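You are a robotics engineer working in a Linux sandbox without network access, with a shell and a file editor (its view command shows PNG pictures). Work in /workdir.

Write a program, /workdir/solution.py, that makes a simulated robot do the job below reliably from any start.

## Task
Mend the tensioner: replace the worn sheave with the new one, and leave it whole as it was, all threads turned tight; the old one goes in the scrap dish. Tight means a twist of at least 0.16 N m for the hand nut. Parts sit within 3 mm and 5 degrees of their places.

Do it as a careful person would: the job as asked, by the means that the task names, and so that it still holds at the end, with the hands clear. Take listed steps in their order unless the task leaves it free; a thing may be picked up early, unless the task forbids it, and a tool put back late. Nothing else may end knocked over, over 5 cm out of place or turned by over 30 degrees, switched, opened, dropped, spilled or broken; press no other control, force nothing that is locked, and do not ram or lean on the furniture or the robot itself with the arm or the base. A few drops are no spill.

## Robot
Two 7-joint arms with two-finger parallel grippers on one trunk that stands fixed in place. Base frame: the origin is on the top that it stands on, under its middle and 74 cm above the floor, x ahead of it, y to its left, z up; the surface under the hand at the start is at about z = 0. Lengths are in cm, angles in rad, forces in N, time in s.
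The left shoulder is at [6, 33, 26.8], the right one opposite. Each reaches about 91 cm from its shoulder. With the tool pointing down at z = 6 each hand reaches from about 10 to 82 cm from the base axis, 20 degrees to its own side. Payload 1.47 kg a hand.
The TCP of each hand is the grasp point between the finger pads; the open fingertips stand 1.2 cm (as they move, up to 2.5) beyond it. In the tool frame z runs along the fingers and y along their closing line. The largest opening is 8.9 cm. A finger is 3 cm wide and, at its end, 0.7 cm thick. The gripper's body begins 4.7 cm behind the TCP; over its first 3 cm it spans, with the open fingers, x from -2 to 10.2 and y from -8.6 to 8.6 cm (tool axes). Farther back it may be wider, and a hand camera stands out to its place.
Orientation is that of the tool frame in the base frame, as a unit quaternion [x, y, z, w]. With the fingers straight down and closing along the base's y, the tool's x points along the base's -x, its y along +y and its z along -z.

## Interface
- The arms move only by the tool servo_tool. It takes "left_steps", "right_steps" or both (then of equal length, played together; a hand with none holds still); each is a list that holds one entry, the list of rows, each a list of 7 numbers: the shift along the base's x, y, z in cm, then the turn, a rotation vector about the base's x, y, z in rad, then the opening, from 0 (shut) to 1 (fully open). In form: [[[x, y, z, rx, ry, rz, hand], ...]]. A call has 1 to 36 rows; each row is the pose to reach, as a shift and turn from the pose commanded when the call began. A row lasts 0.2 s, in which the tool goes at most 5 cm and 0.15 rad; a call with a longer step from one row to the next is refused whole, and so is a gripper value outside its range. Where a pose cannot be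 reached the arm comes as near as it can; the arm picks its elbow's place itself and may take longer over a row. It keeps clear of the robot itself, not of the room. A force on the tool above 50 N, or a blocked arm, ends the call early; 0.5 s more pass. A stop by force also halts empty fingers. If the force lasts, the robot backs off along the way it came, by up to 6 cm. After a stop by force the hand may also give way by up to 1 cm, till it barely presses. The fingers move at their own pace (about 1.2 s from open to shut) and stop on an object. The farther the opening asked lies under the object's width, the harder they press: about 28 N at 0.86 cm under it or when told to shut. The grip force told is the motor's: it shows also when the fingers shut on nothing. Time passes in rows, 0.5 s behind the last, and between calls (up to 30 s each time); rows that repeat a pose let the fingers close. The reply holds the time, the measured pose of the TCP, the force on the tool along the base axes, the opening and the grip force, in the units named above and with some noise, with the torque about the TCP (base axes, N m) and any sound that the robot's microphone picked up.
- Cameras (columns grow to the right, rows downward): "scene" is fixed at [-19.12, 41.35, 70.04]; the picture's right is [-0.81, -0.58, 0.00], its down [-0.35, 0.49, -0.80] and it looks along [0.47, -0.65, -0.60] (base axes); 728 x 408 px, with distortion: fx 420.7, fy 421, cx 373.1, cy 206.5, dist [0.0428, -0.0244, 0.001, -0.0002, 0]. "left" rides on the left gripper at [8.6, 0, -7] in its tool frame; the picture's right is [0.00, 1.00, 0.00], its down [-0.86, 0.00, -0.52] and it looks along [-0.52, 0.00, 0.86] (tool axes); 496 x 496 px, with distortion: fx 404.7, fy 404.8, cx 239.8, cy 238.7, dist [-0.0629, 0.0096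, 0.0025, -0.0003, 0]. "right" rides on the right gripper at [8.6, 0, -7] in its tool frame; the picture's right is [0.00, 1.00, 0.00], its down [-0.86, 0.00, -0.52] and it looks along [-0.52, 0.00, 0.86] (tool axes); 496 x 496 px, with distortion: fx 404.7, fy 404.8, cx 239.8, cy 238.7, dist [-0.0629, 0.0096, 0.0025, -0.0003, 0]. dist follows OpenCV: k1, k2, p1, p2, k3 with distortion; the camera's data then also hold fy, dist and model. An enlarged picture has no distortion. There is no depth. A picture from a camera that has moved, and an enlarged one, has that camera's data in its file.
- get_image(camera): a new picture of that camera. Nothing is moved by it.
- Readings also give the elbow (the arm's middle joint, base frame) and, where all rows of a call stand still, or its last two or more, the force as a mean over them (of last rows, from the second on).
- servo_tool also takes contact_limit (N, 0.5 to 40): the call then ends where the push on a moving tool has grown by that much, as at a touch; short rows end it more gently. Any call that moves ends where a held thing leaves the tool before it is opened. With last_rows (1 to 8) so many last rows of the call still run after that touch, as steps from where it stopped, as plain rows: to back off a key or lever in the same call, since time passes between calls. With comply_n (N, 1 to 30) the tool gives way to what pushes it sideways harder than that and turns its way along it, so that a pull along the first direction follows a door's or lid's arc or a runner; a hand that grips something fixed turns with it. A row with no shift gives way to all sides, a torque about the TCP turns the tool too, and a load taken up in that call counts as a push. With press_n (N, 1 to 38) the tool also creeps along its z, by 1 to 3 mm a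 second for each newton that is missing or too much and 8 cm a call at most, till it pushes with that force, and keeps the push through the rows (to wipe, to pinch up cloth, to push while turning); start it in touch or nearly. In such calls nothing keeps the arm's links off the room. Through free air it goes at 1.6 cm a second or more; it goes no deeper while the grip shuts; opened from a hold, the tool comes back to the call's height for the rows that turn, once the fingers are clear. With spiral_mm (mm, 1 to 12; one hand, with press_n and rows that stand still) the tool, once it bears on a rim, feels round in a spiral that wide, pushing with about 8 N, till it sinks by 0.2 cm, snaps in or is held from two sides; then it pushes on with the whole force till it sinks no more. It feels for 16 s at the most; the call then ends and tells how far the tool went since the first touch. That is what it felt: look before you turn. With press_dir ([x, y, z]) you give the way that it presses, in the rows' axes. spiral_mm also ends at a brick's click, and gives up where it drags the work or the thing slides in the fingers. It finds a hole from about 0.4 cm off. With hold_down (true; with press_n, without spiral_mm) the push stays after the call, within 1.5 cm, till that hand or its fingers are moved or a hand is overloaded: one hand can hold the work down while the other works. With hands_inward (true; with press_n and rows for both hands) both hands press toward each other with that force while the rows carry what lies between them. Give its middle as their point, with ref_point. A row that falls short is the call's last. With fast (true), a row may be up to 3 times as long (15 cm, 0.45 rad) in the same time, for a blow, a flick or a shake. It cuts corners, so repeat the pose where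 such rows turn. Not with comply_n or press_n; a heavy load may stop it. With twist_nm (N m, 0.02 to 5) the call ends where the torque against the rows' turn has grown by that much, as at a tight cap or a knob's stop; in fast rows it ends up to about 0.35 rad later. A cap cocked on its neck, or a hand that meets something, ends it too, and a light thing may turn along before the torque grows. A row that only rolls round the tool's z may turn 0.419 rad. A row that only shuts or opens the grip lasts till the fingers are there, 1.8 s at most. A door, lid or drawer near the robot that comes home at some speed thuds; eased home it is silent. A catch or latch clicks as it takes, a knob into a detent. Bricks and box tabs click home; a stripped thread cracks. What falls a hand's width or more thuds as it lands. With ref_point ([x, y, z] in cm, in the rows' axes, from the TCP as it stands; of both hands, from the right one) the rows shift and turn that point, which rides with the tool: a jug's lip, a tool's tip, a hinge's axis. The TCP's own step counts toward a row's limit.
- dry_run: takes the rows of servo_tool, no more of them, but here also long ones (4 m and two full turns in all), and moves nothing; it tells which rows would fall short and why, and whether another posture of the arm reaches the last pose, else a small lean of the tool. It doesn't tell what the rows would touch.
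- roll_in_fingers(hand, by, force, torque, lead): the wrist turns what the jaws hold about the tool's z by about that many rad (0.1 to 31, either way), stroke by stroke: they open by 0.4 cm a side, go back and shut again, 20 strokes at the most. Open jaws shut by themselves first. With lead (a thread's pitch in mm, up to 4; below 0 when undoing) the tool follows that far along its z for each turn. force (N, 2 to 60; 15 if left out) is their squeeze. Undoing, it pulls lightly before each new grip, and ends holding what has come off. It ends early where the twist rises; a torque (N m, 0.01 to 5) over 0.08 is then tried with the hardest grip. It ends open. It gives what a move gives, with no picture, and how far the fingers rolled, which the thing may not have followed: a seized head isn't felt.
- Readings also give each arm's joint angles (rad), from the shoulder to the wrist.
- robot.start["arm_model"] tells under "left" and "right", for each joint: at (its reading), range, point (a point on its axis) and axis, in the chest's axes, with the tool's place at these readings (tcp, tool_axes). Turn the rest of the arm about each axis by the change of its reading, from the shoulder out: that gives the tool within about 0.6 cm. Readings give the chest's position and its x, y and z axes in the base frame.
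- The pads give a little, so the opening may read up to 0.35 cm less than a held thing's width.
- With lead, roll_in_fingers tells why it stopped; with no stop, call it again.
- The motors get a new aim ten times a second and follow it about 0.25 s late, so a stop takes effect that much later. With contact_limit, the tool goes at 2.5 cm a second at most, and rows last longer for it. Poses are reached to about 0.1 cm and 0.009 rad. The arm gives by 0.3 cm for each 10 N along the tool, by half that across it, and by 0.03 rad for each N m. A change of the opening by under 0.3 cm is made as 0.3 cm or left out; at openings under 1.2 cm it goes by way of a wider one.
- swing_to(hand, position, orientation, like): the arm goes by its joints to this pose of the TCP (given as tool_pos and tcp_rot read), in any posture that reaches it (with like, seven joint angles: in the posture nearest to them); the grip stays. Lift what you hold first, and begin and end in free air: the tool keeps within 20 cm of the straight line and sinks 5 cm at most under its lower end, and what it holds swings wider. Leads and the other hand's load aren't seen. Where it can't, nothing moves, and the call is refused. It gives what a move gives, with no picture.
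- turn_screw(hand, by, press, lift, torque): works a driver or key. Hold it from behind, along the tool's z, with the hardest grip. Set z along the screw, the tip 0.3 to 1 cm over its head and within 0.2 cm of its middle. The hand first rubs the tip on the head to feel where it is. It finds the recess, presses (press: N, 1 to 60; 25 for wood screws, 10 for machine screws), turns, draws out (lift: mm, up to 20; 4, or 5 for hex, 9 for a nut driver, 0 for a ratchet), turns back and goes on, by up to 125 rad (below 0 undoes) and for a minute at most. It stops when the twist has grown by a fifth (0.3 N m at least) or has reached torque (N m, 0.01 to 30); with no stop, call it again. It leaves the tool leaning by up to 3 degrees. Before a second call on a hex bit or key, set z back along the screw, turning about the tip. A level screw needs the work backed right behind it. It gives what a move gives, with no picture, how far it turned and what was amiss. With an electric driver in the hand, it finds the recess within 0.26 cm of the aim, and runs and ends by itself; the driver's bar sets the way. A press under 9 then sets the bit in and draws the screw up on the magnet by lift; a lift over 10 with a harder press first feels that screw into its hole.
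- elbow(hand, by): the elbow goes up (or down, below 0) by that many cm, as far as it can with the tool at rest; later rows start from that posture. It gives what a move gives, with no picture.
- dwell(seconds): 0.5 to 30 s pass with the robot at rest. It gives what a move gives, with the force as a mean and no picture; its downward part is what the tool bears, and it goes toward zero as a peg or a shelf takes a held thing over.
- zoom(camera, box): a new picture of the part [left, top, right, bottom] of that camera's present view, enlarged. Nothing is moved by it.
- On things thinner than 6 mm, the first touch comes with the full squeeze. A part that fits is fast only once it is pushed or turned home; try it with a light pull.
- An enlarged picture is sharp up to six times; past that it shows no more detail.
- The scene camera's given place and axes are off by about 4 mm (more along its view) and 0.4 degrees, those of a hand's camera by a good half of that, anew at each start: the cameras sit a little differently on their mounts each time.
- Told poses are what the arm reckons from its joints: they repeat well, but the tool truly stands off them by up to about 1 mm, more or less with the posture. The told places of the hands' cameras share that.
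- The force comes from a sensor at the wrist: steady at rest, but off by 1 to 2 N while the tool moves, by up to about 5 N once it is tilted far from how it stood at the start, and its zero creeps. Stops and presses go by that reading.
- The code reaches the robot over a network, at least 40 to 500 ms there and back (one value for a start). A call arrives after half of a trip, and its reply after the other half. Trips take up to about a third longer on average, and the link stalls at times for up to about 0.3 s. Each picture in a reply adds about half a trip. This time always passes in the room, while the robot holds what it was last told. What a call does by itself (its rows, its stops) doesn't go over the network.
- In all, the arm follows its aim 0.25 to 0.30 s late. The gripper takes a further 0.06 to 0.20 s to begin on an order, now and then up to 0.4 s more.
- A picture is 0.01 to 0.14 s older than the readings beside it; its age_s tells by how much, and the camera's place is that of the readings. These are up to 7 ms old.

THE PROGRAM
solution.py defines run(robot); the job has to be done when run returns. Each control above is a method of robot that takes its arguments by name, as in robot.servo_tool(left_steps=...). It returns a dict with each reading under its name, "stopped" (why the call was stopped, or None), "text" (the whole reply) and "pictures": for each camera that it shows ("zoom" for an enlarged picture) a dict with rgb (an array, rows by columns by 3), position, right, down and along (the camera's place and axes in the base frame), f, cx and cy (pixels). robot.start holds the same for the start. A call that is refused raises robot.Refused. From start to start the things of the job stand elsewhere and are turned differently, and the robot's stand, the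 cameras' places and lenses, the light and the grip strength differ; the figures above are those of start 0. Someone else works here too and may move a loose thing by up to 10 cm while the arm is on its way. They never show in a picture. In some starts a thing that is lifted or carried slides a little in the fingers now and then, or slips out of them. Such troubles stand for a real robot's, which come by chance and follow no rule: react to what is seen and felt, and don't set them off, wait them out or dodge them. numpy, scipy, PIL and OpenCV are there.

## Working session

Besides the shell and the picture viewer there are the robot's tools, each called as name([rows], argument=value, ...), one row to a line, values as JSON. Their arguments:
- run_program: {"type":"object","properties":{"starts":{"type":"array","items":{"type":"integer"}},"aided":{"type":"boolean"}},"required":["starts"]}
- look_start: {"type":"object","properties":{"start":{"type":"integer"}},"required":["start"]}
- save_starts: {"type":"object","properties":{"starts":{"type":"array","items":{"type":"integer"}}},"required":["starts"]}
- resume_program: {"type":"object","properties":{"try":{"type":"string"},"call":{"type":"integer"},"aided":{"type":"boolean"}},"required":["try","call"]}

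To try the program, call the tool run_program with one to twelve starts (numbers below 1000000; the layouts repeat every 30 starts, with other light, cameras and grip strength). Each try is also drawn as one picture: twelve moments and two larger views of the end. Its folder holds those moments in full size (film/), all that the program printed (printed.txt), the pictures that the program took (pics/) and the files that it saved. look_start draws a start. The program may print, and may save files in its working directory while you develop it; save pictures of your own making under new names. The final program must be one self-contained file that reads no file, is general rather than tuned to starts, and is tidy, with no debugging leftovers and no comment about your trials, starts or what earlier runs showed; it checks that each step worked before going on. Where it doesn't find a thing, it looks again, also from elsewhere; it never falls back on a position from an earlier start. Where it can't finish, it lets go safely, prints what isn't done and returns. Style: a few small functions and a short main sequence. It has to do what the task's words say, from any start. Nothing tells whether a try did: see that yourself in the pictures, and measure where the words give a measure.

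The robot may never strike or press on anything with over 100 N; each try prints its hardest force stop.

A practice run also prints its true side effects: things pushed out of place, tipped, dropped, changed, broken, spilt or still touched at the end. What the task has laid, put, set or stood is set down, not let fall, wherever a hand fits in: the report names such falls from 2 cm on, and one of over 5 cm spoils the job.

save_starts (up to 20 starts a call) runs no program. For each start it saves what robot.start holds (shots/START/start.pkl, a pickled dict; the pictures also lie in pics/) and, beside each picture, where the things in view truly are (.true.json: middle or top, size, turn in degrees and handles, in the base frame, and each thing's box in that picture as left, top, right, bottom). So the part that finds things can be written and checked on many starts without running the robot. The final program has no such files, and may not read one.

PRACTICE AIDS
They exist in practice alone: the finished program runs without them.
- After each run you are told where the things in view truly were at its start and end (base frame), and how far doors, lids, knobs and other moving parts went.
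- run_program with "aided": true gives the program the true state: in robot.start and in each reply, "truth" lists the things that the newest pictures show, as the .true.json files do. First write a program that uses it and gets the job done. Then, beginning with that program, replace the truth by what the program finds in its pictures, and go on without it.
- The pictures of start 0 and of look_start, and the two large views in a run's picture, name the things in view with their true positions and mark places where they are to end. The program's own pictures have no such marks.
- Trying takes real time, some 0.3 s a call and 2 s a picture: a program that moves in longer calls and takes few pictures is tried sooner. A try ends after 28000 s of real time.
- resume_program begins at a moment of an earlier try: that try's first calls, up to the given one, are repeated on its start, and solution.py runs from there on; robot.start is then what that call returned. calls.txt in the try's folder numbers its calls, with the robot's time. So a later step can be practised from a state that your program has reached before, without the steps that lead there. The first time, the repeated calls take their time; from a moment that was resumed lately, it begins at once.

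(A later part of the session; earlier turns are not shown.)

run_program(starts=[3,5,13,8,10,23,1,19], aided=true)

```text
start 3: the program ran to its end; ended at 1360 s after 851 calls; force stops 0; side effects: none; picture: runs/031_start3/film.png
truly, at the start (base frame, cm): line sheave middle [37.5, -19.1, 3.1], turned -45.0 degrees; new sheave middle [10.1, 6.2, 0.9], turned 148.0 degrees; line sheave middle [37.5, -19.1, 8.5], turned -45.0 degrees; line sheave middle [37.5, -19.1, 11.2], turned -45.0 degrees; guard link middle [39.5, -17.1, 12.4], turned -45.0 degrees; hand nut middle [37.5, -19.1, 13.7], turned -45.0 degrees; thread cap middle [37.5, -19.1, 15.3], turned -45.0 degrees; worn sheave middle [37.5, -19.1, 5.8], turned -45.0 degrees; scrap dish inside top [62.9, -43.1, 0.4], turned -45.0 degrees; leaflet middle [50.2, 0.0, 13.3], turned -39.0 degrees; scrap dish middle [62.9, -43.1, 1.5], turned -45.0 degrees
truly, at the end (base frame, cm): line sheave middle [37.5, -19.1, 3.1], turned -45.0 degrees; new sheave middle [10.1, 6.2, 0.9], turned 148.0 degrees; line sheave middle [37.4, -19.1, 8.5], turned -44.0 degrees; brass spacer middle [43.5, -48.0, 0.5], turned -9.0 degrees; line sheave middle [49.8, -21.3, 1.0], turned 6.0 degrees; guard link middle [48.0, -60.0, 0.4], turned -46.0 degrees; hand nut middle [49.5, -33.0, 0.7], turned 118.0 degrees; thread cap middle [51.0, -52.6, 0.8], turned -92.0 degrees; worn sheave middle [37.5, -19.1, 5.8], turned -45.0 degrees; scrap dish inside top [63.0, -43.2, 0.4], turned -45.0 degrees; scrap dish middle [63.0, -43.2, 1.5], turned -45.0 degrees
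Trying again: the sheave slipped out of the fingers.
Trying again: the sheave slipped out of the fingers.
Trying again: the sheave isn't on the axle.
Trying again: the fingers missed the sheave.
Trying again: the fingers missed the sheave.
Trying again: the sheave isn't lying flat where it was seen.
Trying again: the fingers missed the sheave.
Trying again: the fingers missed the sheave.
Trying again: the sheave isn't lying flat where it was seen.
Trying again: the fingers missed the sheave.
Trying again: the fingers missed the sheave.
Trying again: the spacer slipped out of the fingers.
Trying again: the fingers missed the spacer.

start 5: the program ran to its end; ended at 1392 s after 830 calls; force stops 0; side effects: none; picture: runs/031_start5/film.png
truly, at the start (base frame, cm): line sheave middle [55.0, 2.0, 3.1], turned -180.0 degrees; new sheave middle [62.3, 14.5, 0.9], turned -16.0 degrees; line sheave middle [55.0, 2.0, 8.5], turned -180.0 degrees; line sheave middle [55.0, 2.0, 11.2], turned -180.0 degrees; guard link middle [55.0, -0.8, 12.4], turned -180.0 degrees; hand nut middle [55.0, 2.0, 13.7], turned -180.0 degrees; thread cap middle [55.0, 2.0, 15.3], turned -180.0 degrees; worn sheave middle [55.0, 2.0, 5.8], turned -180.0 degrees; scrap dish inside top [20.0, 1.0, 0.4], turned -180.0 degrees; leaflet middle [61.2, -21.1, 13.3], turned -168.0 degrees; scrap dish middle [20.0, 1.0, 1.5], turned -180.0 degrees
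truly, at the end (base frame, cm): 
Trying again: the link slipped out of the fingers.
Trying again: the sheave slipped out of the fingers.
Trying again: the fingers missed the sheave.
Trying again: the fingers missed the sheave.
Trying again: the sheave isn't lying flat where it was seen.
Trying again: the fingers missed the sheave.
Trying again: the fingers missed the sheave.
Trying again: the sheave isn't lying flat where it was seen.
Trying again: the fingers missed the sheave.
Trying again: the fingers missed the sheave.
Trying again: the sheave isn't lying flat where it was seen.
Trying again: the fingers missed the sheave.
Trying again: the fingers missed the sheave.

start 13: the program ran to its end; ended at 1283 s after 897 calls; force stops 0; side effects: none; picture: runs/031_start13/film.png
truly, at the start (base frame, cm): line sheave middle [28.0, -10.0, 3.1], turned -90.0 degrees; new sheave middle [36.0, 19.6, 0.9], turned 6.0 degrees; line sheave middle [28.0, -10.0, 8.5], turned -90.0 degrees; line sheave middle [28.0, -10.0, 11.2], turned -90.0 degrees; guard link middle [30.8, -10.0, 12.4], turned -90.0 degrees; hand nut middle [28.0, -10.0, 13.7], turned -90.0 degrees; thread cap middle [28.0, -10.0, 15.3], turned -90.0 degrees; worn sheave middle [28.0, -10.0, 5.8], turned -90.0 degrees; scrap dish inside top [29.0, -45.0, 0.4], turned -90.0 degrees; leaflet middle [56.1, -13.4, 13.3], turned -109.0 degrees
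truly, at the end (base frame, cm): line sheave middle [28.0, -10.1, 3.1], turned -90.0 degrees; new sheave middle [36.0, 19.6, 0.9], turned 6.0 degrees; line sheave middle [28.0, -10.0, 8.5], turned -91.0 degrees; brass spacer middle [28.0, -10.0, 9.9], turned -92.0 degrees; line sheave middle [29.8, 0.6, 0.9], turned -139.0 degrees; guard link middle [55.7, 27.1, 0.4], turned -57.0 degrees; hand nut middle [45.0, 28.5, 0.7], turned 149.0 degrees; thread cap middle [34.5, 6.0, 0.8], turned -71.0 degrees; worn sheave middle [28.0, -10.0, 5.8], turned -90.0 degrees; scrap dish inside top [29.0, -45.0, 0.4], turned -90.0 degrees; leaflet middle [56.1, -13.4, 13.3], turned -109.0 degrees
Trying again: the sheave slipped out of the fingers.
Trying again: the sheave isn't lying flat where it was seen.
Trying again: the sheave isn't lying flat where it was seen.
Trying again: the sheave isn't lying flat where it was seen.
Trying again: the sheave isn't lying flat where it was seen.
Trying again: the sheave slipped out of the fingers.
Trying again: the sheave isn't on the axle.
Trying again: the fingers missed the sheave.
Trying again: the fingers missed the sheave.
Trying again: the sheave isn't lying flat where it was seen.
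Trying again: the fingers missed the sheave.
Trying again: the fingers missed the sheave.
Trying again: the sheave isn't lying flat where it was seen.
Trying again: the fingers missed the sheave.
Trying again: the fingers missed the sheave.

start 8: the program ran to its end; ended at 1348 s after 907 calls; force stops 0; side effects: none; picture: runs/031_start8/film.png
truly, at the start (base frame, cm): line sheave middle [23.0, -15.0, 3.1], turned -90.0 degrees; line sheave middle [23.0, -15.0, 8.5], turned -90.0 degrees; line sheave middle [23.0, -15.0, 11.2], turned -90.0 degrees; guard link middle [25.8, -15.0, 12.4], turned -90.0 degrees; hand nut middle [23.0, -15.0, 13.7], turned -90.0 degrees; thread cap middle [23.0, -15.0, 15.3], turned -90.0 degrees; worn sheave middle [23.0, -15.0, 5.8], turned -90.0 degrees; scrap dish inside top [24.0, -50.0, 0.4], turned -90.0 degrees; leaflet middle [46.9, -27.9, 13.3], turned -80.0 degrees; scrap dish middle [24.0, -50.0, 1.5], turned -90.0 degrees
truly, at the end (base frame, cm): line sheave middle [23.0, -15.0, 3.1], turned -90.0 degrees; new sheave middle [16.0, 0.5, 0.9], turned 99.0 degrees; line sheave middle [23.0, -15.0, 8.5], turned -90.0 degrees; brass spacer middle [23.0, -15.0, 9.9], turned -90.0 degrees; line sheave middle [21.9, 2.2, 0.9], turned 125.0 degrees; guard link middle [40.4, 16.5, 0.4], turned -136.0 degrees; hand nut middle [33.0, 9.0, 0.7], turned 103.0 degrees; thread cap middle [25.6, 12.0, 0.8], turned -70.0 degrees; worn sheave middle [23.0, -15.0, 5.8], turned -90.0 degrees; scrap dish inside top [24.0, -50.0, 0.4], turned -90.0 degrees
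Trying again: the sheave slipped out of the fingers.
Trying again: the fingers missed the sheave.
Trying again: the sheave slipped out of the fingers.
Trying again: the sheave isn't on the axle.
Trying again: the sheave slipped out of the fingers.
Trying again: the fingers missed the sheave.
Trying again: the fingers missed the sheave.
Trying again: the sheave isn't lying flat where it was seen.
Trying again: the fingers missed the sheave.
Trying again: the fingers missed the sheave.
Trying again: the sheave isn't lying flat where it was seen.
Trying again: the fingers missed the sheave.
Trying again: the fingers missed the sheave.
Trying again: the sheave isn't lying flat where it was seen.

start 10: the program ran to its end; ended at 1549 s after 976 calls; force stops 0; side effects: none; picture: runs/031_start10/film.png
truly, at the start (base frame, cm): line sheave middle [28.0, -20.0, 3.1], turned -90.0 degrees; line sheave middle [28.0, -20.0, 8.5], turned -90.0 degrees; line sheave middle [28.0, -20.0, 11.2], turned -90.0 degrees; guard link middle [30.8, -20.0, 12.4], turned -90.0 degrees; hand nut middle [28.0, -20.0, 13.7], turned -90.0 degrees; thread cap middle [28.0, -20.0, 15.3], turned -90.0 degrees; worn sheave middle [28.0, -20.0, 5.8], turned -90.0 degrees; scrap dish inside top [29.0, -55.0, 0.4], turned -90.0 degrees; leaflet middle [53.8, -15.6, 13.3], turned -96.0 degrees; scrap dish middle [29.0, -55.0, 1.5], turned -90.0 degrees
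truly, at the end (base frame, cm): line sheave middle [28.0, -20.0, 3.1], turned -89.0 degrees; brass spacer middle [28.0, -20.0, 7.2], turned -89.0 degrees; line sheave middle [22.6, -70.4, 0.9], turned 180.0 degrees; brass spacer middle [15.0, -68.9, 0.5], turned 167.0 degrees; line sheave middle [37.8, -3.1, 0.9], turned 56.0 degrees; guard link middle [51.0, -53.9, 0.4], turned 146.0 degrees; hand nut middle [28.5, 1.4, 0.7], turned 116.0 degrees; worn sheave middle [28.0, -20.0, 5.8], turned -89.0 degrees; scrap dish inside top [29.0, -55.0, 0.4], turned -90.0 degrees; scrap dish middle [29.0, -55.0, 1.5], turned -90.0 degrees
Trying again: the sheave slipped out of the fingers.
Trying again: the fingers missed the sheave.
Trying again: the fingers missed the sheave.
Trying again: the sheave isn't lying flat where it was seen.
Trying again: the sheave isn't lying flat where it was seen.
Trying again: the fingers missed the sheave.
Trying again: the fingers missed the sheave.
Trying again: the sheave isn't lying flat where it was seen.
Trying again: the fingers missed the sheave.
Trying again: the fingers missed the sheave.
Trying again: the spacer slipped out of the fingers.
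Trying again: the sheave slipped out of the fingers.
Trying again: the sheave isn't lying flat where it was seen.
Trying again: the sheave isn't lying flat where it was seen.

start 23: the program ran to its end; ended at 1310 s after 845 calls; force stops 0; side effects: none; picture: runs/031_start23/film.png
truly, at the start (base frame, cm): line sheave middle [23.0, -10.0, 3.1], turned -90.0 degrees; new sheave middle [28.7, 7.9, 0.9], turned 13.0 degrees; line sheave middle [23.0, -10.0, 8.5], turned -90.0 degrees; line sheave middle [23.0, -10.0, 11.2], turned -90.0 degrees; guard link middle [25.8, -10.0, 12.4], turned -90.0 degrees; hand nut middle [23.0, -10.0, 13.7], turned -90.0 degrees; thread cap middle [23.0, -10.0, 15.3], turned -90.0 degrees; worn sheave middle [23.0, -10.0, 5.8], turned -90.0 degrees; scrap dish inside top [24.0, -45.0, 0.4], turned -90.0 degrees; leaflet middle [52.9, -10.9, 13.3], turned -89.0 degrees; scrap dish middle [24.0, -45.0, 1.5], turned -90.0 degrees
truly, at the end (base frame, cm): line sheave middle [23.0, -10.0, 3.1], turned -90.0 degrees; new sheave middle [28.7, 7.9, 0.9], turned 13.0 degrees; line sheave middle [23.0, -10.0, 8.5], turned -91.0 degrees; brass spacer middle [23.0, -10.0, 9.9], turned -90.0 degrees; line sheave middle [30.4, -15.3, 2.0], turned 124.0 degrees; guard link middle [49.5, -57.1, 0.4], turned 123.0 degrees; worn sheave middle [23.0, -10.0, 5.8], turned -90.0 degrees; scrap dish inside top [24.0, -45.0, 0.4], turned -90.0 degrees; scrap dish middle [24.0, -45.0, 1.5], turned -90.0 degrees; leaflet middle [53.0, -10.8, 13.3], turned -89.0 degrees
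Trying again: the nut slipped out of the fingers.
Trying again: the fingers missed the nut.
Trying again: the sheave slipped out of the fingers.
Trying again: the sheave slipped out of the fingers.
Trying again: the sheave isn't on the axle.
Trying again: the sheave isn't lying flat where it was seen.
Trying again: the sheave isn't lying flat where it was seen.
Trying again: the sheave isn't lying flat where it was seen.
Trying again: the sheave isn't lying flat where it was seen.
Trying again: the sheave isn't lying flat where it was seen.
Trying again: the sheave isn't lying flat where it was seen.
Trying again: the sheave isn't lying flat where it was seen.
Trying again: the sheave isn't lying flat where it was seen.

start 1: the program ran to its end; ended at 1436 s after 738 calls; force stops 0; side effects: none; picture: runs/031_start1/film.png
truly, at the start (base frame, cm): line sheave middle [28.0, -15.0, 3.1], turned -90.0 degrees; new sheave middle [24.3, 25.9, 0.9], turned 75.0 degrees; line sheave middle [28.0, -15.0, 8.5], turned -90.0 degrees; line sheave middle [28.0, -15.0, 11.2], turned -90.0 degrees; guard link middle [30.8, -15.0, 12.4], turned -90.0 degrees; hand nut middle [28.0, -15.0, 13.7], turned -90.0 degrees; thread cap middle [28.0, -15.0, 15.3], turned -90.0 degrees; worn sheave middle [28.0, -15.0, 5.8], turned -90.0 degrees; scrap dish inside top [29.0, -50.0, 0.4], turned -90.0 degrees; scrap dish middle [29.0, -50.0, 1.5], turned -90.0 degrees; leaflet middle [55.2, -18.4, 13.3], turned -70.0 degrees
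truly, at the end (base frame, cm): line sheave middle [28.0, -15.0, 3.1], turned -90.0 degrees; new sheave middle [24.3, 25.9, 0.9], turned 75.0 degrees; line sheave middle [28.0, -15.0, 8.5], turned -90.0 degrees; brass spacer middle [40.5, 12.0, 0.5], turned -171.0 degrees; line sheave middle [34.1, -2.6, 0.9], turned 35.0 degrees; guard link middle [55.6, 28.5, 0.4], turned -58.0 degrees; hand nut middle [25.5, 0.0, 0.7], turned 95.0 degrees; thread cap middle [54.1, 21.0, 0.8], turned -38.0 degrees; worn sheave middle [28.0, -15.0, 5.8], turned -90.0 degrees; scrap dish inside top [29.0, -50.0, 0.4], turned -90.0 degrees; leaflet middle [55.3, -18.4, 13.3], turned -70.0 degrees
Trying again: the sheave slipped out of the fingers.
Trying again: the fingers missed the sheave.
Trying again: the fingers missed the sheave.
Trying again: the sheave isn't lying flat where it was seen.
Trying again: the fingers missed the sheave.
Trying again: the fingers missed the sheave.
Trying again: the sheave isn't lying flat where it was seen.
Trying again: the fingers missed the sheave.
Trying again: the fingers missed the sheave.
Trying again: the sheave isn't lying flat where it was seen.
Trying again: the spacer slipped out of the fingers.

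start 19: the program ran to its end; ended at 1655 s after 1057 calls; force stops 0; side effects: none; picture: runs/031_start19/film.png
truly, at the start (base frame, cm): line sheave middle [55.0, 2.0, 3.1], turned -180.0 degrees; new sheave middle [70.6, 12.7, 0.9], turned -60.0 degrees; line sheave middle [55.0, 2.0, 8.5], turned -180.0 degrees; line sheave middle [55.0, 2.0, 11.2], turned -180.0 degrees; guard link middle [55.0, -0.8, 12.4], turned -180.0 degrees; hand nut middle [55.0, 2.0, 13.7], turned -180.0 degrees; thread cap middle [55.0, 2.0, 15.3], turned -180.0 degrees; worn sheave middle [55.0, 2.0, 5.8], turned -180.0 degrees; scrap dish inside top [20.0, 1.0, 0.4], turned -180.0 degrees; scrap dish middle [20.0, 1.0, 1.5], turned -180.0 degrees
truly, at the end (base frame, cm): line sheave middle [55.0, 2.0, 3.1], turned -180.0 degrees; new sheave middle [70.6, 12.7, 0.9], turned -60.0 degrees; line sheave middle [55.0, 2.0, 8.5], turned -180.0 degrees; brass spacer middle [55.0, 2.0, 9.9], turned 180.0 degrees; line sheave middle [41.3, 10.7, 0.9], turned 40.0 degrees; guard link middle [37.5, -1.5, 0.4], turned -174.0 degrees; hand nut middle [58.5, 22.5, 0.7], turned 28.0 degrees; thread cap middle [59.9, 16.5, 0.8], turned -165.0 degrees; worn sheave middle [55.0, 2.0, 5.8], turned -180.0 degrees; scrap dish inside top [20.0, 1.0, 0.4], turned -180.0 degrees; scrap dish middle [20.0, 1.0, 1.5], turned -180.0 degrees; leaflet middle [68.4, -20.5, 13.3], turned -171.0 degrees
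Trying again: the sheave slipped out of the fingers.
Trying again: the fingers missed the sheave.
Trying again: the fingers missed the sheave.
Trying again: the sheave isn't lying flat where it was seen.
Trying again: the sheave isn't lying flat where it was seen.
Trying again: the fingers missed the sheave.
Trying again: the fingers missed the sheave.
Trying again: the sheave isn't lying flat where it was seen.
Trying again: the sheave slipped out of the fingers.
Trying again: the sheave isn't on the axle.
Trying again: the fingers missed the sheave.
Trying again: the fingers missed the sheave.
Trying again: the sheave isn't lying flat where it was seen.
Trying again: the fingers missed the sheave.
Trying again: the fingers missed the sheave.
Trying again: the sheave isn't lying flat where it was seen.
Trying again: the fingers missed the sheave.
Trying again: the fingers missed the sheave.
```

```bash
cd /workdir; for r in runs/031_*; do echo "== $r"; grep -h "INJECT\|TRUTH\|DONE\|STUCK" $r/log.txt | grep -v "new sheave\|dist 0.0" | cut -c1-150; done
```

```text
== runs/031_start1
[99 167s 335r] DONE cap
[156 310s 695r] DONE nut
[171 347s 787r] DONE link
[180 372s 850r] INJECT sheave at 6.08 outward z 16.78 top 10.3
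   TRUTH line sheave [34.2, -2.8, 0.9] tilt 180 yaw 34.0 dist 13.7
[644 1243s 2377r] STUCK the sheave can't be brought to its place
   TRUTH line sheave [34.2, -2.8, 0.9] tilt 180 yaw 33.0 dist 13.7
[657 1273s 2441r] INJECT spacer at 11.92 outward z 30.36 top 9.4
   TRUTH brass spacer [41.9, -25.2, 0.5] tilt 180 yaw 22.0 dist 17.3
[738 1435s 2787r] DONE spacer
== runs/031_start10
[109 142s 294r] DONE cap
[171 278s 651r] DONE nut
[189 313s 746r] DONE link
[198 337s 800r] INJECT sheave at 8.32 outward z 6.26 top 10.3
   TRUTH line sheave [32.8, -6.6, 0.9] tilt 180 yaw 54.0 dist 14.1
[685 1067s 2137r] STUCK the sheave can't be brought to its place
   TRUTH line sheave [37.8, -3.1, 0.9] tilt 180 yaw 56.0 dist 19.4
[695 1087s 2182r] INJECT spacer at 9.5 outward z 3.2 top 9.4
   TRUTH brass spacer [26.6, -10.9, 0.5] tilt 0 yaw -87.0 dist 9.2
[765 1195s 2386r] DONE spacer
[776 1225s 2447r] INJECT sheave at 7.99 outward z 28.09 top 7.6
   TRUTH line sheave [41.3, -33.3, 3.5] tilt 38 yaw -22.0 dist 18.7
   TRUTH line sheave [37.8, -3.1, 0.9] tilt 180 yaw 56.0 dist 19.4
[976 1549s 3112r] DONE sheave
== runs/031_start13
[102 124s 264r] DONE cap
[158 240s 564r] DONE nut
[174 274s 647r] DONE link
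[184 297s 703r] INJECT sheave at 10.35 outward z 10.77 top 10.3
   TRUTH line sheave [36.7, -1.2, 1.8] tilt 12 yaw -67.0 dist 12.4
[472 713s 1519r] DONE sheave
[478 724s 1545r] INJECT sheave at 2.4 inward z 16.75 top 10.3
   TRUTH line sheave [30.9, -1.8, 1.0] tilt 178 yaw -143.0 dist 8.7
[895 1283s 2561r] STUCK the sheave can't be brought to its place
   TRUTH line sheave [29.8, 0.6, 0.9] tilt 179 yaw -139.0 dist 10.8
== runs/031_start19
[101 135s 285r] DONE cap
[160 266s 616r] DONE nut
[174 294s 691r] DONE link
[182 312s 734r] INJECT sheave at 5.41 outward z 16.77 top 10.3
   TRUTH line sheave [52.3, 14.3, 0.9] tilt 180 yaw -140.0 dist 12.6
[625 1006s 2051r] DONE sheave
[631 1016s 2072r] INJECT sheave at 6.57 inward z 16.84 top 10.3
   TRUTH line sheave [45.5, 5.6, 1.1] tilt 173 yaw 45.0 dist 10.2
[1055 1654s 3257r] STUCK the sheave can't be brought to its place
   TRUTH line sheave [41.3, 10.7, 0.9] tilt 180 yaw 40.0 dist 16.3
== runs/031_start23
[108 140s 291r] DONE cap
[282 432s 984r] DONE nut
[302 472s 1088r] DONE link
[312 498s 1149r] INJECT sheave at 7.7 outward z 15.29 top 10.3
   TRUTH line sheave [36.9, -19.5, 0.9] tilt 0 yaw 124.0 dist 16.9
[382 604s 1374r] DONE sheave
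[390 623s 1417r] INJECT sheave at 7.14 inward z 16.81 top 10.3
   TRUTH line sheave [30.2, -15.3, 2.0] tilt 1 yaw 124.0 dist 9.0
[843 1309s 2716r] STUCK the sheave can't be brought to its place
   TRUTH line sheave [30.4, -15.3, 2.0] tilt 3 yaw 124.0 dist 9.2
== runs/031_start3
[99 135s 290r] DONE cap
[162 274s 646r] DONE nut
[179 307s 735r] DONE link
[187 328s 786r] INJECT sheave at 5.67 outward z 12.35 top 10.3
   TRUTH line sheave [71.9, -26.8, 0.9] tilt 0 yaw 117.0 dist 35.2
[250 430s 990r] DONE sheave
[255 439s 1013r] INJECT sheave at 3.3 inward z 16.81 top 10.3
   TRUTH line sheave [49.7, -21.4, 1.0] tilt 178 yaw 11.0 dist 12.4
[707 1133s 2254r] STUCK the sheave can't be brought to its place
   TRUTH line sheave [49.8, -21.3, 1.0] tilt 178 yaw 6.0 dist 12.5
[717 1153s 2301r] INJECT spacer at 9.86 outward z 3.35 top 9.4
   TRUTH brass spacer [36.5, -33.1, 0.5] tilt 0 yaw -30.0 dist 14.0
[851 1360s 2720r] DONE spacer
== runs/031_start5
[102 149s 304r] DONE cap
[162 288s 653r] DONE nut
[251 455s 1030r] DONE link
[258 473s 1077r] INJECT sheave at 7.36 outward z 16.77 top 10.3
[828 1390s 2707r] STUCK the sheave can't be brought to its place
== runs/031_start8
[109 142s 295r] DONE cap
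[170 277s 660r] DONE nut
[186 309s 737r] DONE link
[194 327s 784r] INJECT sheave at 10.56 outward z 3.3 top 10.3
   TRUTH line sheave [25.2, -4.5, 1.4] tilt 7 yaw -100.0 dist 10.7
[321 511s 1161r] DONE sheave
[326 521s 1183r] INJECT sheave at 8.85 inward z 16.8 top 10.3
   TRUTH line sheave [27.7, -1.8, 0.9] tilt 0 yaw 138.0 dist 14.0
[405 631s 1402r] DONE sheave
[411 643s 1436r] INJECT sheave at 4.55 outward z 12.32 top 10.3
   TRUTH line sheave [21.4, -0.8, 1.5] tilt 161 yaw 104.0 dist 14.3
[905 1348s 2746r] STUCK the sheave can't be brought to its place
   TRUTH line sheave [21.9, 2.2, 0.9] tilt 180 yaw 125.0 dist 17.2
```

```bash
cd /workdir && ls && wc -l src/*.py && cat build.sh && cat src/a_head.py src/b_view.py
```

```text
__pycache__
build.sh
c1.py
dbg.py
e1.py
e2.py
e3.py
e4.py
e5.py
e6.py
e7.py
e8.py
e9.py
ik.py
kin.py
lib0.py
mont.py
n1.py
n2.py
off.py
p1.py
p2.py
p3.py
pics
runs
shots
sim.py
solution.py
src
src_v1
src_v2
src_v3a
src_v3c
src_v3d
start0
sub.py
t1.py
t10.py
t11.py
t12.py
t13.py
t14.py
t2.py
t3.py
t4.py
t5.py
t6.py
t7.py
t8.py
t9.py
tmp
tp.py
vis0.py
w1.py
w2.py
w3.py
x1.py
x2.py
x3.py
x4.py
x5.py
x6.py
x7.py
  118 src/a_head.py
   89 src/b_view.py
  157 src/c_map.py
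  221 src/d_hand.py
  590 src/e_job.py
   56 src/z_dev.py
 1231 total
#!/bin/bash
# build.sh [try call]  -> development solution.py
cat src/a_head.py src/b_view.py src/c_map.py src/d_hand.py src/e_job.py src/z_dev.py > solution.py
if [ -n "$1" ]; then echo "REPLAY = ('$1', $2)" >> solution.py; else echo "REPLAY = None" >> solution.py; fi
python3 -m py_compile solution.py
"""Mend the tensioner: strip it down to the worn sheave, scrap that, and build it up with the new one.

Lengths are in cm and angles in rad, in the base frame. A part's position is the middle of its foot.
"""
from dataclasses import dataclass, field

import cv2
import numpy as np
from scipy import ndimage
from scipy.optimize import least_squares
from scipy.spatial.transform import Rotation, Slerp

UP = np.array([0.0, 0.0, 1.0])


def wrap(angle):
    return (angle + np.pi) % (2 * np.pi) - np.pi


def heading(angle):
    return np.stack([np.cos(angle), np.sin(angle), 0 * angle], -1)


def bearing(vector):
    return np.arctan2(vector[..., 1], vector[..., 0])


def span(vector):
    """Length of a vector as seen from above."""
    return np.hypot(vector[..., 0], vector[..., 1])


def at_height(point, z):
    return np.array([point[0], point[1], z])


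CIRCLE = heading(np.linspace(0, 2 * np.pi, 48, endpoint=False))


# ---------------------------------------------------------------- the parts

# Weights of log red, green and blue that fall from a part to what lies round it.
LIGHT, DARK = (0.33, 0.33, 0.33), (-0.33, -0.33, -0.33)
YELLOW, BLUE = (-0.4, 1.3, -0.8), (-0.7, 0.0, 0.7)
# Ranges of hue, of saturation and of brightness beside the table's.
ORANGE, RUST = ((15, 42), (0.45, 1), (0.9, 9)), ((12, 42), (0.4, 1), (0.6, 9))
LEMON, BRASS = ((44, 68), (0.4, 1), (1.1, 9)), ((34, 68), (0.4, 1), (0.6, 9))
RED, NAVY = ((-12, 10), (0.4, 1), (0.7, 9)), ((200, 232), (0.4, 1), (0.7, 9))
BLACK, SHADED_LEMON = ((0, 360), (0, 1), (0, 0.45)), ((32, 68), (0.45, 1), (0.25, 9))


def edges(points, normals, low, high, tint):
    """An upright wall as rows of: x, y, outward normal, lowest and highest z, colour weights."""
    return np.hstack([points, normals, np.tile([low, high, *tint], (len(points), 1))])


def circle(radius, low, high, tint):
    return edges(radius * CIRCLE[:, :2], CIRCLE[:, :2], low, high, tint)


def oblong(length, width, low, high, tint):
    sides = [((x, s * width / 2), (0, s)) for s in (-1, 1) for x in np.linspace(-0.47, 0.47, 20) * length]
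    ends = [((s * length / 2, y), (s, 0)) for s in (-1, 1) for y in np.linspace(-0.4, 0.4, 12) * width]
    return edges(*map(np.array, zip(*sides, *ends)), low, high, tint)


@dataclass(eq=False)
class Kind:
    name: str
    height: float
    radius: float  # of the room that it takes up
    width: float  # between the fingers
    grip: float  # height of the finger tips above its foot
    tilt: float  # lean of the tool that holds it
    colour: tuple
    outline: np.ndarray


LEAN = 0.62  # lets the fingers go down beside the axle with the palm clear of its top
CAP = Kind("cap", 1.6, 0.8, 1.6, 0.25, 0.0, BRASS, circle(0.8, 0.05, 1.42, YELLOW))
NUT = Kind("nut", 1.4, 1.7, 3.4, 0.3, 0.0, BLACK, circle(1.65, 0.45, 1.4, DARK))
LINK = Kind("link", 0.8, 4.6, 2.8, 0.15, 0.0, NAVY, oblong(8.8, 2.8, 0.0, 0.8, BLUE))
SPACER = Kind("spacer", 0.9, 1.1, 2.2, 0.15, LEAN, BRASS, np.vstack([
    circle(1.1, 0.85, 0.9, YELLOW), circle(0.74, 0.9, 0.9, DARK)]))
SHEAVE = Kind("sheave", 1.8, 4.5, 3.4, 1.05, LEAN, RUST, np.vstack([
    circle(0.885, 1.8, 1.8, LIGHT), circle(1.21, 1.8, 1.8, DARK), circle(3.62, 0.9, 0.9, DARK)]))

# The tensioner from its base up, with the height of each part's foot.
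STACK = [(SHEAVE, 2.2), (SPACER, 4.0), (SHEAVE, 4.9), (SPACER, 6.7), (SHEAVE, 7.6), (SPACER, 9.4),
         (SHEAVE, 10.3), (LINK, 12.1), (NUT, 13.0), (CAP, 14.5)]
STUD_FOOT, STUD_TOP, POST_TOP = 12.1, 15.4, 13.5  # of the axle's threaded end and of the guard post
POST_GAP = 5.6  # from the axle to the guard post
THREAD, PITCH = 0.75, 0.125  # the nut's way along its thread, in all and in one turn
TORQUE = 0.24  # N m
DISH_FLOOR = 0.4


@dataclass(eq=False)
class Part:
    kind: Kind
    place: np.ndarray  # where it was last known to be
    seat: np.ndarray = None  # where it belongs
    yaw: float = 0.0
    mounted: bool = False
    worn: bool = False
    lost: bool = False  # whether it has to be looked for
    strayed: bool = False  # whether it came to where it lies by a fall or by someone else's hand
    tried: list = field(default_factory=list)  # the turns at which the hand has gone for it there
    doubted: bool = False  # whether it seemed to have slid in the fingers at the last look


class Stuck(Exception):
    """The job can't go on."""


class Retry(Exception):
    """This part has to be taken afresh."""


# ---------------------------------------------------------------- seeing

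class View:
    """A picture without distortion, its colours scaled so that the table is (1, 1, 1)."""

    def __init__(self, picture, table, mount_error):
        self.axes = np.array([picture[key] for key in ("right", "down", "along")])
        self.eye = np.array(picture["position"]) + mount_error @ self.axes
        self.focal, self.middle = picture["f"], np.array([picture["cx"], picture["cy"]])
        self.rgb = (picture["rgb"] / table).astype(np.float32)
        self.log = np.log(cv2.GaussianBlur(self.rgb, (0, 0), 0.8) + 0.15)
        self.shown = self.rgb.max(2) > 0.3  # the pixels that no finger hides
        self.excess = np.zeros(3)

    def project(self, points):
        local = (points - self.eye) @ self.axes.T
        return local[..., :2] / np.maximum(local[..., 2:], 1e-3) * self.focal + self.middle

    def sample(self, image, points):
        """The image's values where these points show; NaN outside the picture."""
        pixels = self.project(points).astype(np.float32)
        return cv2.remap(image, pixels, None, cv2.INTER_LINEAR, borderValue=(np.nan,) * 3)

    def trace(self, outline, pose):
        """Points and normals of an outline's silhouette; pose is x, y, z and yaw."""
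        turn = Rotation.from_rotvec(pose[3] * UP)
        eye = turn.inv().apply(self.eye - pose[:3])
        faces_eye = ((eye[:2] - outline[:, :2]) * outline[:, 2:4]).sum(1) > 0
        z = np.where(faces_eye, outline[:, 4], outline[:, 5])
        return pose[:3] + turn.apply(np.c_[outline[:, :2], z]), turn.apply(np.c_[outline[:, 2:4], 0 * z])

    def contrast(self, outline, points, normals, gap):
        """How much the part's colour falls across each of these points (rows: the outline's)."""
        normals = gap * normals[:, None]
        fall = self.sample(self.log, points - normals) - self.sample(self.log, points + normals)
        return np.nan_to_num((fall * outline[:, None, 6:]).sum(2))

    def search(self, outline, pose, reach):
        """The pose, shifted by up to reach in x and y, at which the outline stands out most."""
        steps = np.arange(-reach, reach + 0.01, 0.15)
        shifts = np.stack(np.meshgrid(steps, steps, [0.0]), -1).reshape(-1, 3)
        points, normals = self.trace(outline, pose)
        score = np.tanh(self.contrast(outline, points[:, None] + shifts, normals, 0.15) / 0.3).mean(0)
        return pose + np.r_[shifts[score.argmax()], 0]

    def fit(self, outline, pose, free):
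        """Changes the pose's first free numbers till the outline lies on edges. Gives the share that does."""
        pose = np.array(pose, float)

        def misses(values):
            pose[:free] = values
            return ((self.project(self.trace(outline, pose)[0]) - found) * across).sum(1) * seen / scale

        for reach in (0.3, 0.15, 0.08):
            points, normals = self.trace(outline, pose)
            steps = np.linspace(-reach, reach, 31)
            line = points[:, None] + steps[:, None] * normals[:, None]
            fall = self.contrast(outline, line, normals, 0.04)
            weight = np.maximum(fall - 0.8 * fall.max(1, keepdims=True), 0) + 1e-9
            found = self.project(points + normals * (weight @ steps / weight.sum(1))[:, None])
            seen = fall.max(1) > 0.07
            along = self.project(points + 0.01 * np.cross(UP, normals)) - self.project(points)
            across = along[:, ::-1] * [1, -1] / (np.linalg.norm(along, axis=1, keepdims=True) + 1e-9)
            scale = self.focal / np.linalg.norm(pose[:3] - self.eye)
            left = misses(least_squares(misses, pose[:free].copy(), loss="cauchy", f_scale=reach / 4).x)
        return pose, np.mean(seen & (np.abs(left) < 0.05))

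    def measure(self, kind, place, yaw, reach):
        """The pose of such a part near this place and at its height, or None if it isn't there.

        Notes as the excess how far off that pose, along the line of sight, the part's size puts it.
        """
        start = self.search(kind.outline, np.r_[place, wrap(yaw) * (kind is LINK)], reach)
        pose, match = self.fit(kind.outline, start, 4 if kind is LINK else 3)
        LOG("measure", kind.name, pose, round(match, 2), "off", pose[:3] - place, view=self, item=(kind.outline, pose.copy()))
        sight = pose[:3] - self.eye
        self.excess = sight * (pose[2] - place[2]) / sight[2]
        pose[:3] -= self.excess
        return pose if match > 0.5 and abs(self.excess[2]) < 1.5 else None

    def round_about(self, image, place, radius):
        """The image's values on a level circle round this place."""
        return self.sample(image, place + radius * CIRCLE[None])[0]

    def hull(self, pixels):
        """The mask of what these pixels enclose."""
        corners = cv2.convexHull(np.int32(16 * pixels.reshape(-1, 2).clip(-9999, 9999)))
        return cv2.fillConvexPoly(np.zeros(self.shown.shape, np.uint8), corners, 1, shift=4) > 0
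```

```bash
cd /workdir && cat src/c_map.py
```

```text
CELL = 0.5
GRID = np.stack(np.meshgrid(np.arange(-15, 110, CELL), np.arange(-90, 90, CELL), [0.0], indexing="ij"), -1)[:, :, 0]
PLACES = GRID[::3, ::3].reshape(-1, 3)
TRUNK = [(np.zeros(3), 6.5, 13.0), (np.array([2.0, 0, 0]), 2.5, 99.0)]  # middle, radius and top of its foot and pole


def tinted(colour):
    def test(view):
        low, high = np.transpose(colour)
        hsv = cv2.cvtColor(view.rgb, cv2.COLOR_RGB2HSV)
        hsv[..., 0] = (hsv[..., 0] - low[0]) % 360 + low[0]
        return ((hsv >= low) & (hsv <= high)).all(2)
    return test


def largest(mask):
    labels, _ = ndimage.label(mask)
    return labels == 1 + np.bincount(labels.ravel(), minlength=2)[1:].argmax()


def bare(view):
    """The pixels that show the bare table: its widest smooth, grey stretch."""
    log = np.log(cv2.GaussianBlur(view.rgb, (0, 0), 1.5) + 0.02)
    grey = log.mean(2)
    plain = (np.ptp(log, axis=2) < 0.16) & (grey > -0.7) & (grey < 0.3) & (np.hypot(*np.gradient(grey)) < 0.02)
    return largest(ndimage.binary_opening(plain, iterations=4))


def share(views, test, z):
    """For each cell of the grid at this height, the share of the pictures in which it passes the test."""
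    passed, shown = 0.0, 0.5
    for view in views:
        masks = np.dstack([test(view) & view.shown, view.shown]).astype(np.float32)
        cells = np.nan_to_num(view.sample(masks, GRID + z * UP))
        passed, shown = passed + cells[..., 0], shown + cells[..., 1]
    return passed / shown


def ring(cells, inner, outer):
    """The mean of a map over a ring round each cell."""
    n = int(outer / CELL)
    radius = np.hypot(*np.mgrid[-n:n + 1, -n:n + 1]) * CELL
    kernel = ((radius >= inner) & (radius <= outer)).astype(np.float32)
    return cv2.filter2D(cells.astype(np.float32), -1, kernel / kernel.sum(), borderType=cv2.BORDER_CONSTANT)


def peak(score, least):
    return GRID.reshape(-1, 3)[score.argmax()].copy() if score.max() > least else None


def read(cells, points):
    index = np.moveaxis((points - GRID[0, 0])[..., :2] / CELL, -1, 0)
    return ndimage.map_coordinates(cells, index, order=1)


def find_dish(views):
    return peak(ring(share(views, tinted(RED), 1.5), 0, 7.5), 0.45)


def lie_of_cap(view, place):
    """The cap's place near this one, and the way of its closed end that best explains its outline and its hole."""
    patch = ndimage.binary_fill_holes(largest(tinted(SHADED_LEMON)(view) & view.hull(view.project(place + 3 * CIRCLE))))
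    if patch.sum() < 3000:
        return place, UP
    seen = patch * np.minimum(view.rgb[..., 1] / np.percentile(view.rgb[patch, 1], 25), 1)
    centre = np.argwhere(patch).mean(0)[::-1]
    sight = np.r_[(centre - view.middle) / view.focal, 1] @ view.axes
    middle = view.eye + sight * (place[2] + 0.8 - view.eye[2]) / sight[2]

    def misfit(way):
        rim = Rotation.align_vectors(way, UP)[0].apply(CIRCLE)
        rims = view.project(middle + [r * rim + z * way for r, z in ((0.62, 0.8), (0.8, 0.62), (0.8, -0.8), (0.42, -0.8))])
        body = np.argwhere(view.hull(rims))
        rims = centre + (rims - body.mean(0)[::-1]) * np.sqrt(patch.sum() / len(body))
        hole = view.hull(rims[-1]) & ((middle - view.eye) @ way > 0.8)
        return ((view.hull(rims) - 0.4 * hole - seen) ** 2).sum()

    return at_height(middle, place[2]), min([UP, -UP, *CIRCLE[::2]], key=misfit)


class Bench:
    """Where the things stand and where the table is free."""

    def __init__(self, views):
        table = share(views, bare, 0.0)
        lit = ring(share(views, tinted(LEMON), 15.5), 0, 0.6) * ring(share(views, tinted(ORANGE), 11.2), 2.5, 4.2)
        self.axle, self.dish = peak(lit, 0.2), find_dish(views)
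        self.spare = peak(ring(share(views, tinted(ORANGE), 0.9), 1.7, 4.2) * ring(table, 5.5, 7.5), 0.3)
        self.missing = [name for name, place in
                        (("tensioner", self.axle), ("scrap dish", self.dish), ("new sheave", self.spare)) if place is None]
        if self.missing:
            return
        link = share(views, tinted(NAVY), 12.6) * (span(GRID - self.axle) < 8)
        self.post = bearing(((GRID - self.axle) * link[..., None]).sum((0, 1)))
        free = largest(ndimage.binary_closing(table > 0.25, iterations=2) | (span(GRID - self.spare) < 6))
        self.room = ndimage.distance_transform_edt(free) * CELL
        known = (span(GRID - self.axle - 2 * heading(self.post)) < 12) | (span(GRID - self.dish) < 11.5) | (span(GRID) < 11)
        tall = ndimage.binary_opening(~(free | known), iterations=2, border_value=1)
        self.to_tall = ndimage.distance_transform_edt(~tall) * CELL
        self.loose = []  # the parts that lie on the table
        self.shunned = []  # places where a part couldn't be laid
        self.hubs = []  # where the sheaves were seen on the axle
        self.top = 16.1  # of what is on the axle
        self.sound_red = 1.45  # how bright a sound sheave is in red, beside the table

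    def room_at(self, places, but=None):
        """How far the table is free round these places."""
        return np.min([read(self.room, places), span(places - self.dish) - 9]
                      + [span(places - place) - 4 for place in self.shunned]
                      + [span(places - part.place) - part.kind.radius for part in self.loose if part is not but], 0)

    def clearance(self, points, widths, margin, other_arm, targets):
        """How far level discs of these widths are from the things, but for the thing that each row's target is in.

        Whatever wasn't seen to be bare table or a known thing counts as tall, and away from the
        tensioner as wider by the margin, since it may get shifted.
        """
        way = heading(self.post)
        things = [(self.axle + 2 * way, 9.0, 2.2), (self.axle, 4.5, self.top), (self.axle, 1.0, STUD_TOP),
                  (self.axle + POST_GAP * way, 0.5, POST_TOP), (self.dish, 9.0, 3.0), *TRUNK]
        things += [(part.place, part.kind.radius, part.place[2] + part.kind.height) for part in self.loose]
        gaps = [(span(points - middle) - radius + 99 * (span(targets - middle) < min(radius, 6))[:, None], top)
                for middle, radius, top in things]
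        gaps += [(read(self.to_tall, points) - np.clip(span(points - self.axle) - 12, 0, margin), 28.0),
                 (np.min([span(points - middle) for middle in other_arm], 0) - 12.5, 99.0)]
        beside, above = np.array([(gap - widths, points[..., 2] - top) for gap, top in gaps]).swapaxes(0, 1)
        return np.where(np.minimum(beside, above) > 0, np.hypot(beside, above), np.maximum(beside, above)).min(0)

    def patches(self, views, part):
        """Maps of the part's colour, each with its height and a weight: on the stack, then on the table."""
        tint, middle = tinted(part.kind.colour), part.kind.height / 2
        if part.kind is not SHEAVE:
            for z in np.arange(self.top, min(self.top, STUD_FOOT) - 1.3, -0.9):
                yield share(views, tint, z + middle), z, 0.6 * (span(GRID - self.axle) < 5.5)
        column = np.vstack([at_height(self.axle, z) + 4.8 * CIRCLE for z in (2.2, self.top + 1)])
        for view in views:
            view.shown &= ~view.hull(view.project(column))
        known = [(self.dish, 9), (self.axle, 10)] + [(other.place, other.kind.radius + 1) for other in self.loose]
        ground = np.max([share(views, bare, 0.0)] + [span(GRID - place) < radius for place, radius in known], 0)
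        yield share(views, tint, middle + 0.3), 0.0, ring(ground, part.kind.radius + 1, part.kind.radius + 2.5)

    def find(self, views, part):
        """Notes where a lost part shows: a patch of its colour and size that is no other part."""
        radius, best = part.kind.radius, 0.13
        others = [span(GRID - other.place) > other.kind.radius + 0.5 for other in self.loose
                  if other is not part and not other.lost and other.kind.colour == part.kind.colour]
        for cells, z, weight in self.patches(views, part):
            cells = cells * np.all(others, 0)
            score = (ring(cells, 0, radius) - ring(cells, radius + 0.8, radius + 1.8)) * weight
            LOG("find", part.kind.name, z, peak(score, 0), score.max())
            if score.max() > best:
                place, best = peak(score, 0), score.max()
                offsets = (GRID - place) @ [1, 1j, 0]
                part.yaw = np.angle((cells * (np.abs(offsets) < radius + 1) * offsets ** 2).sum()) / 2
                part.place, part.lost, part.strayed = at_height(place, z), False, True
```

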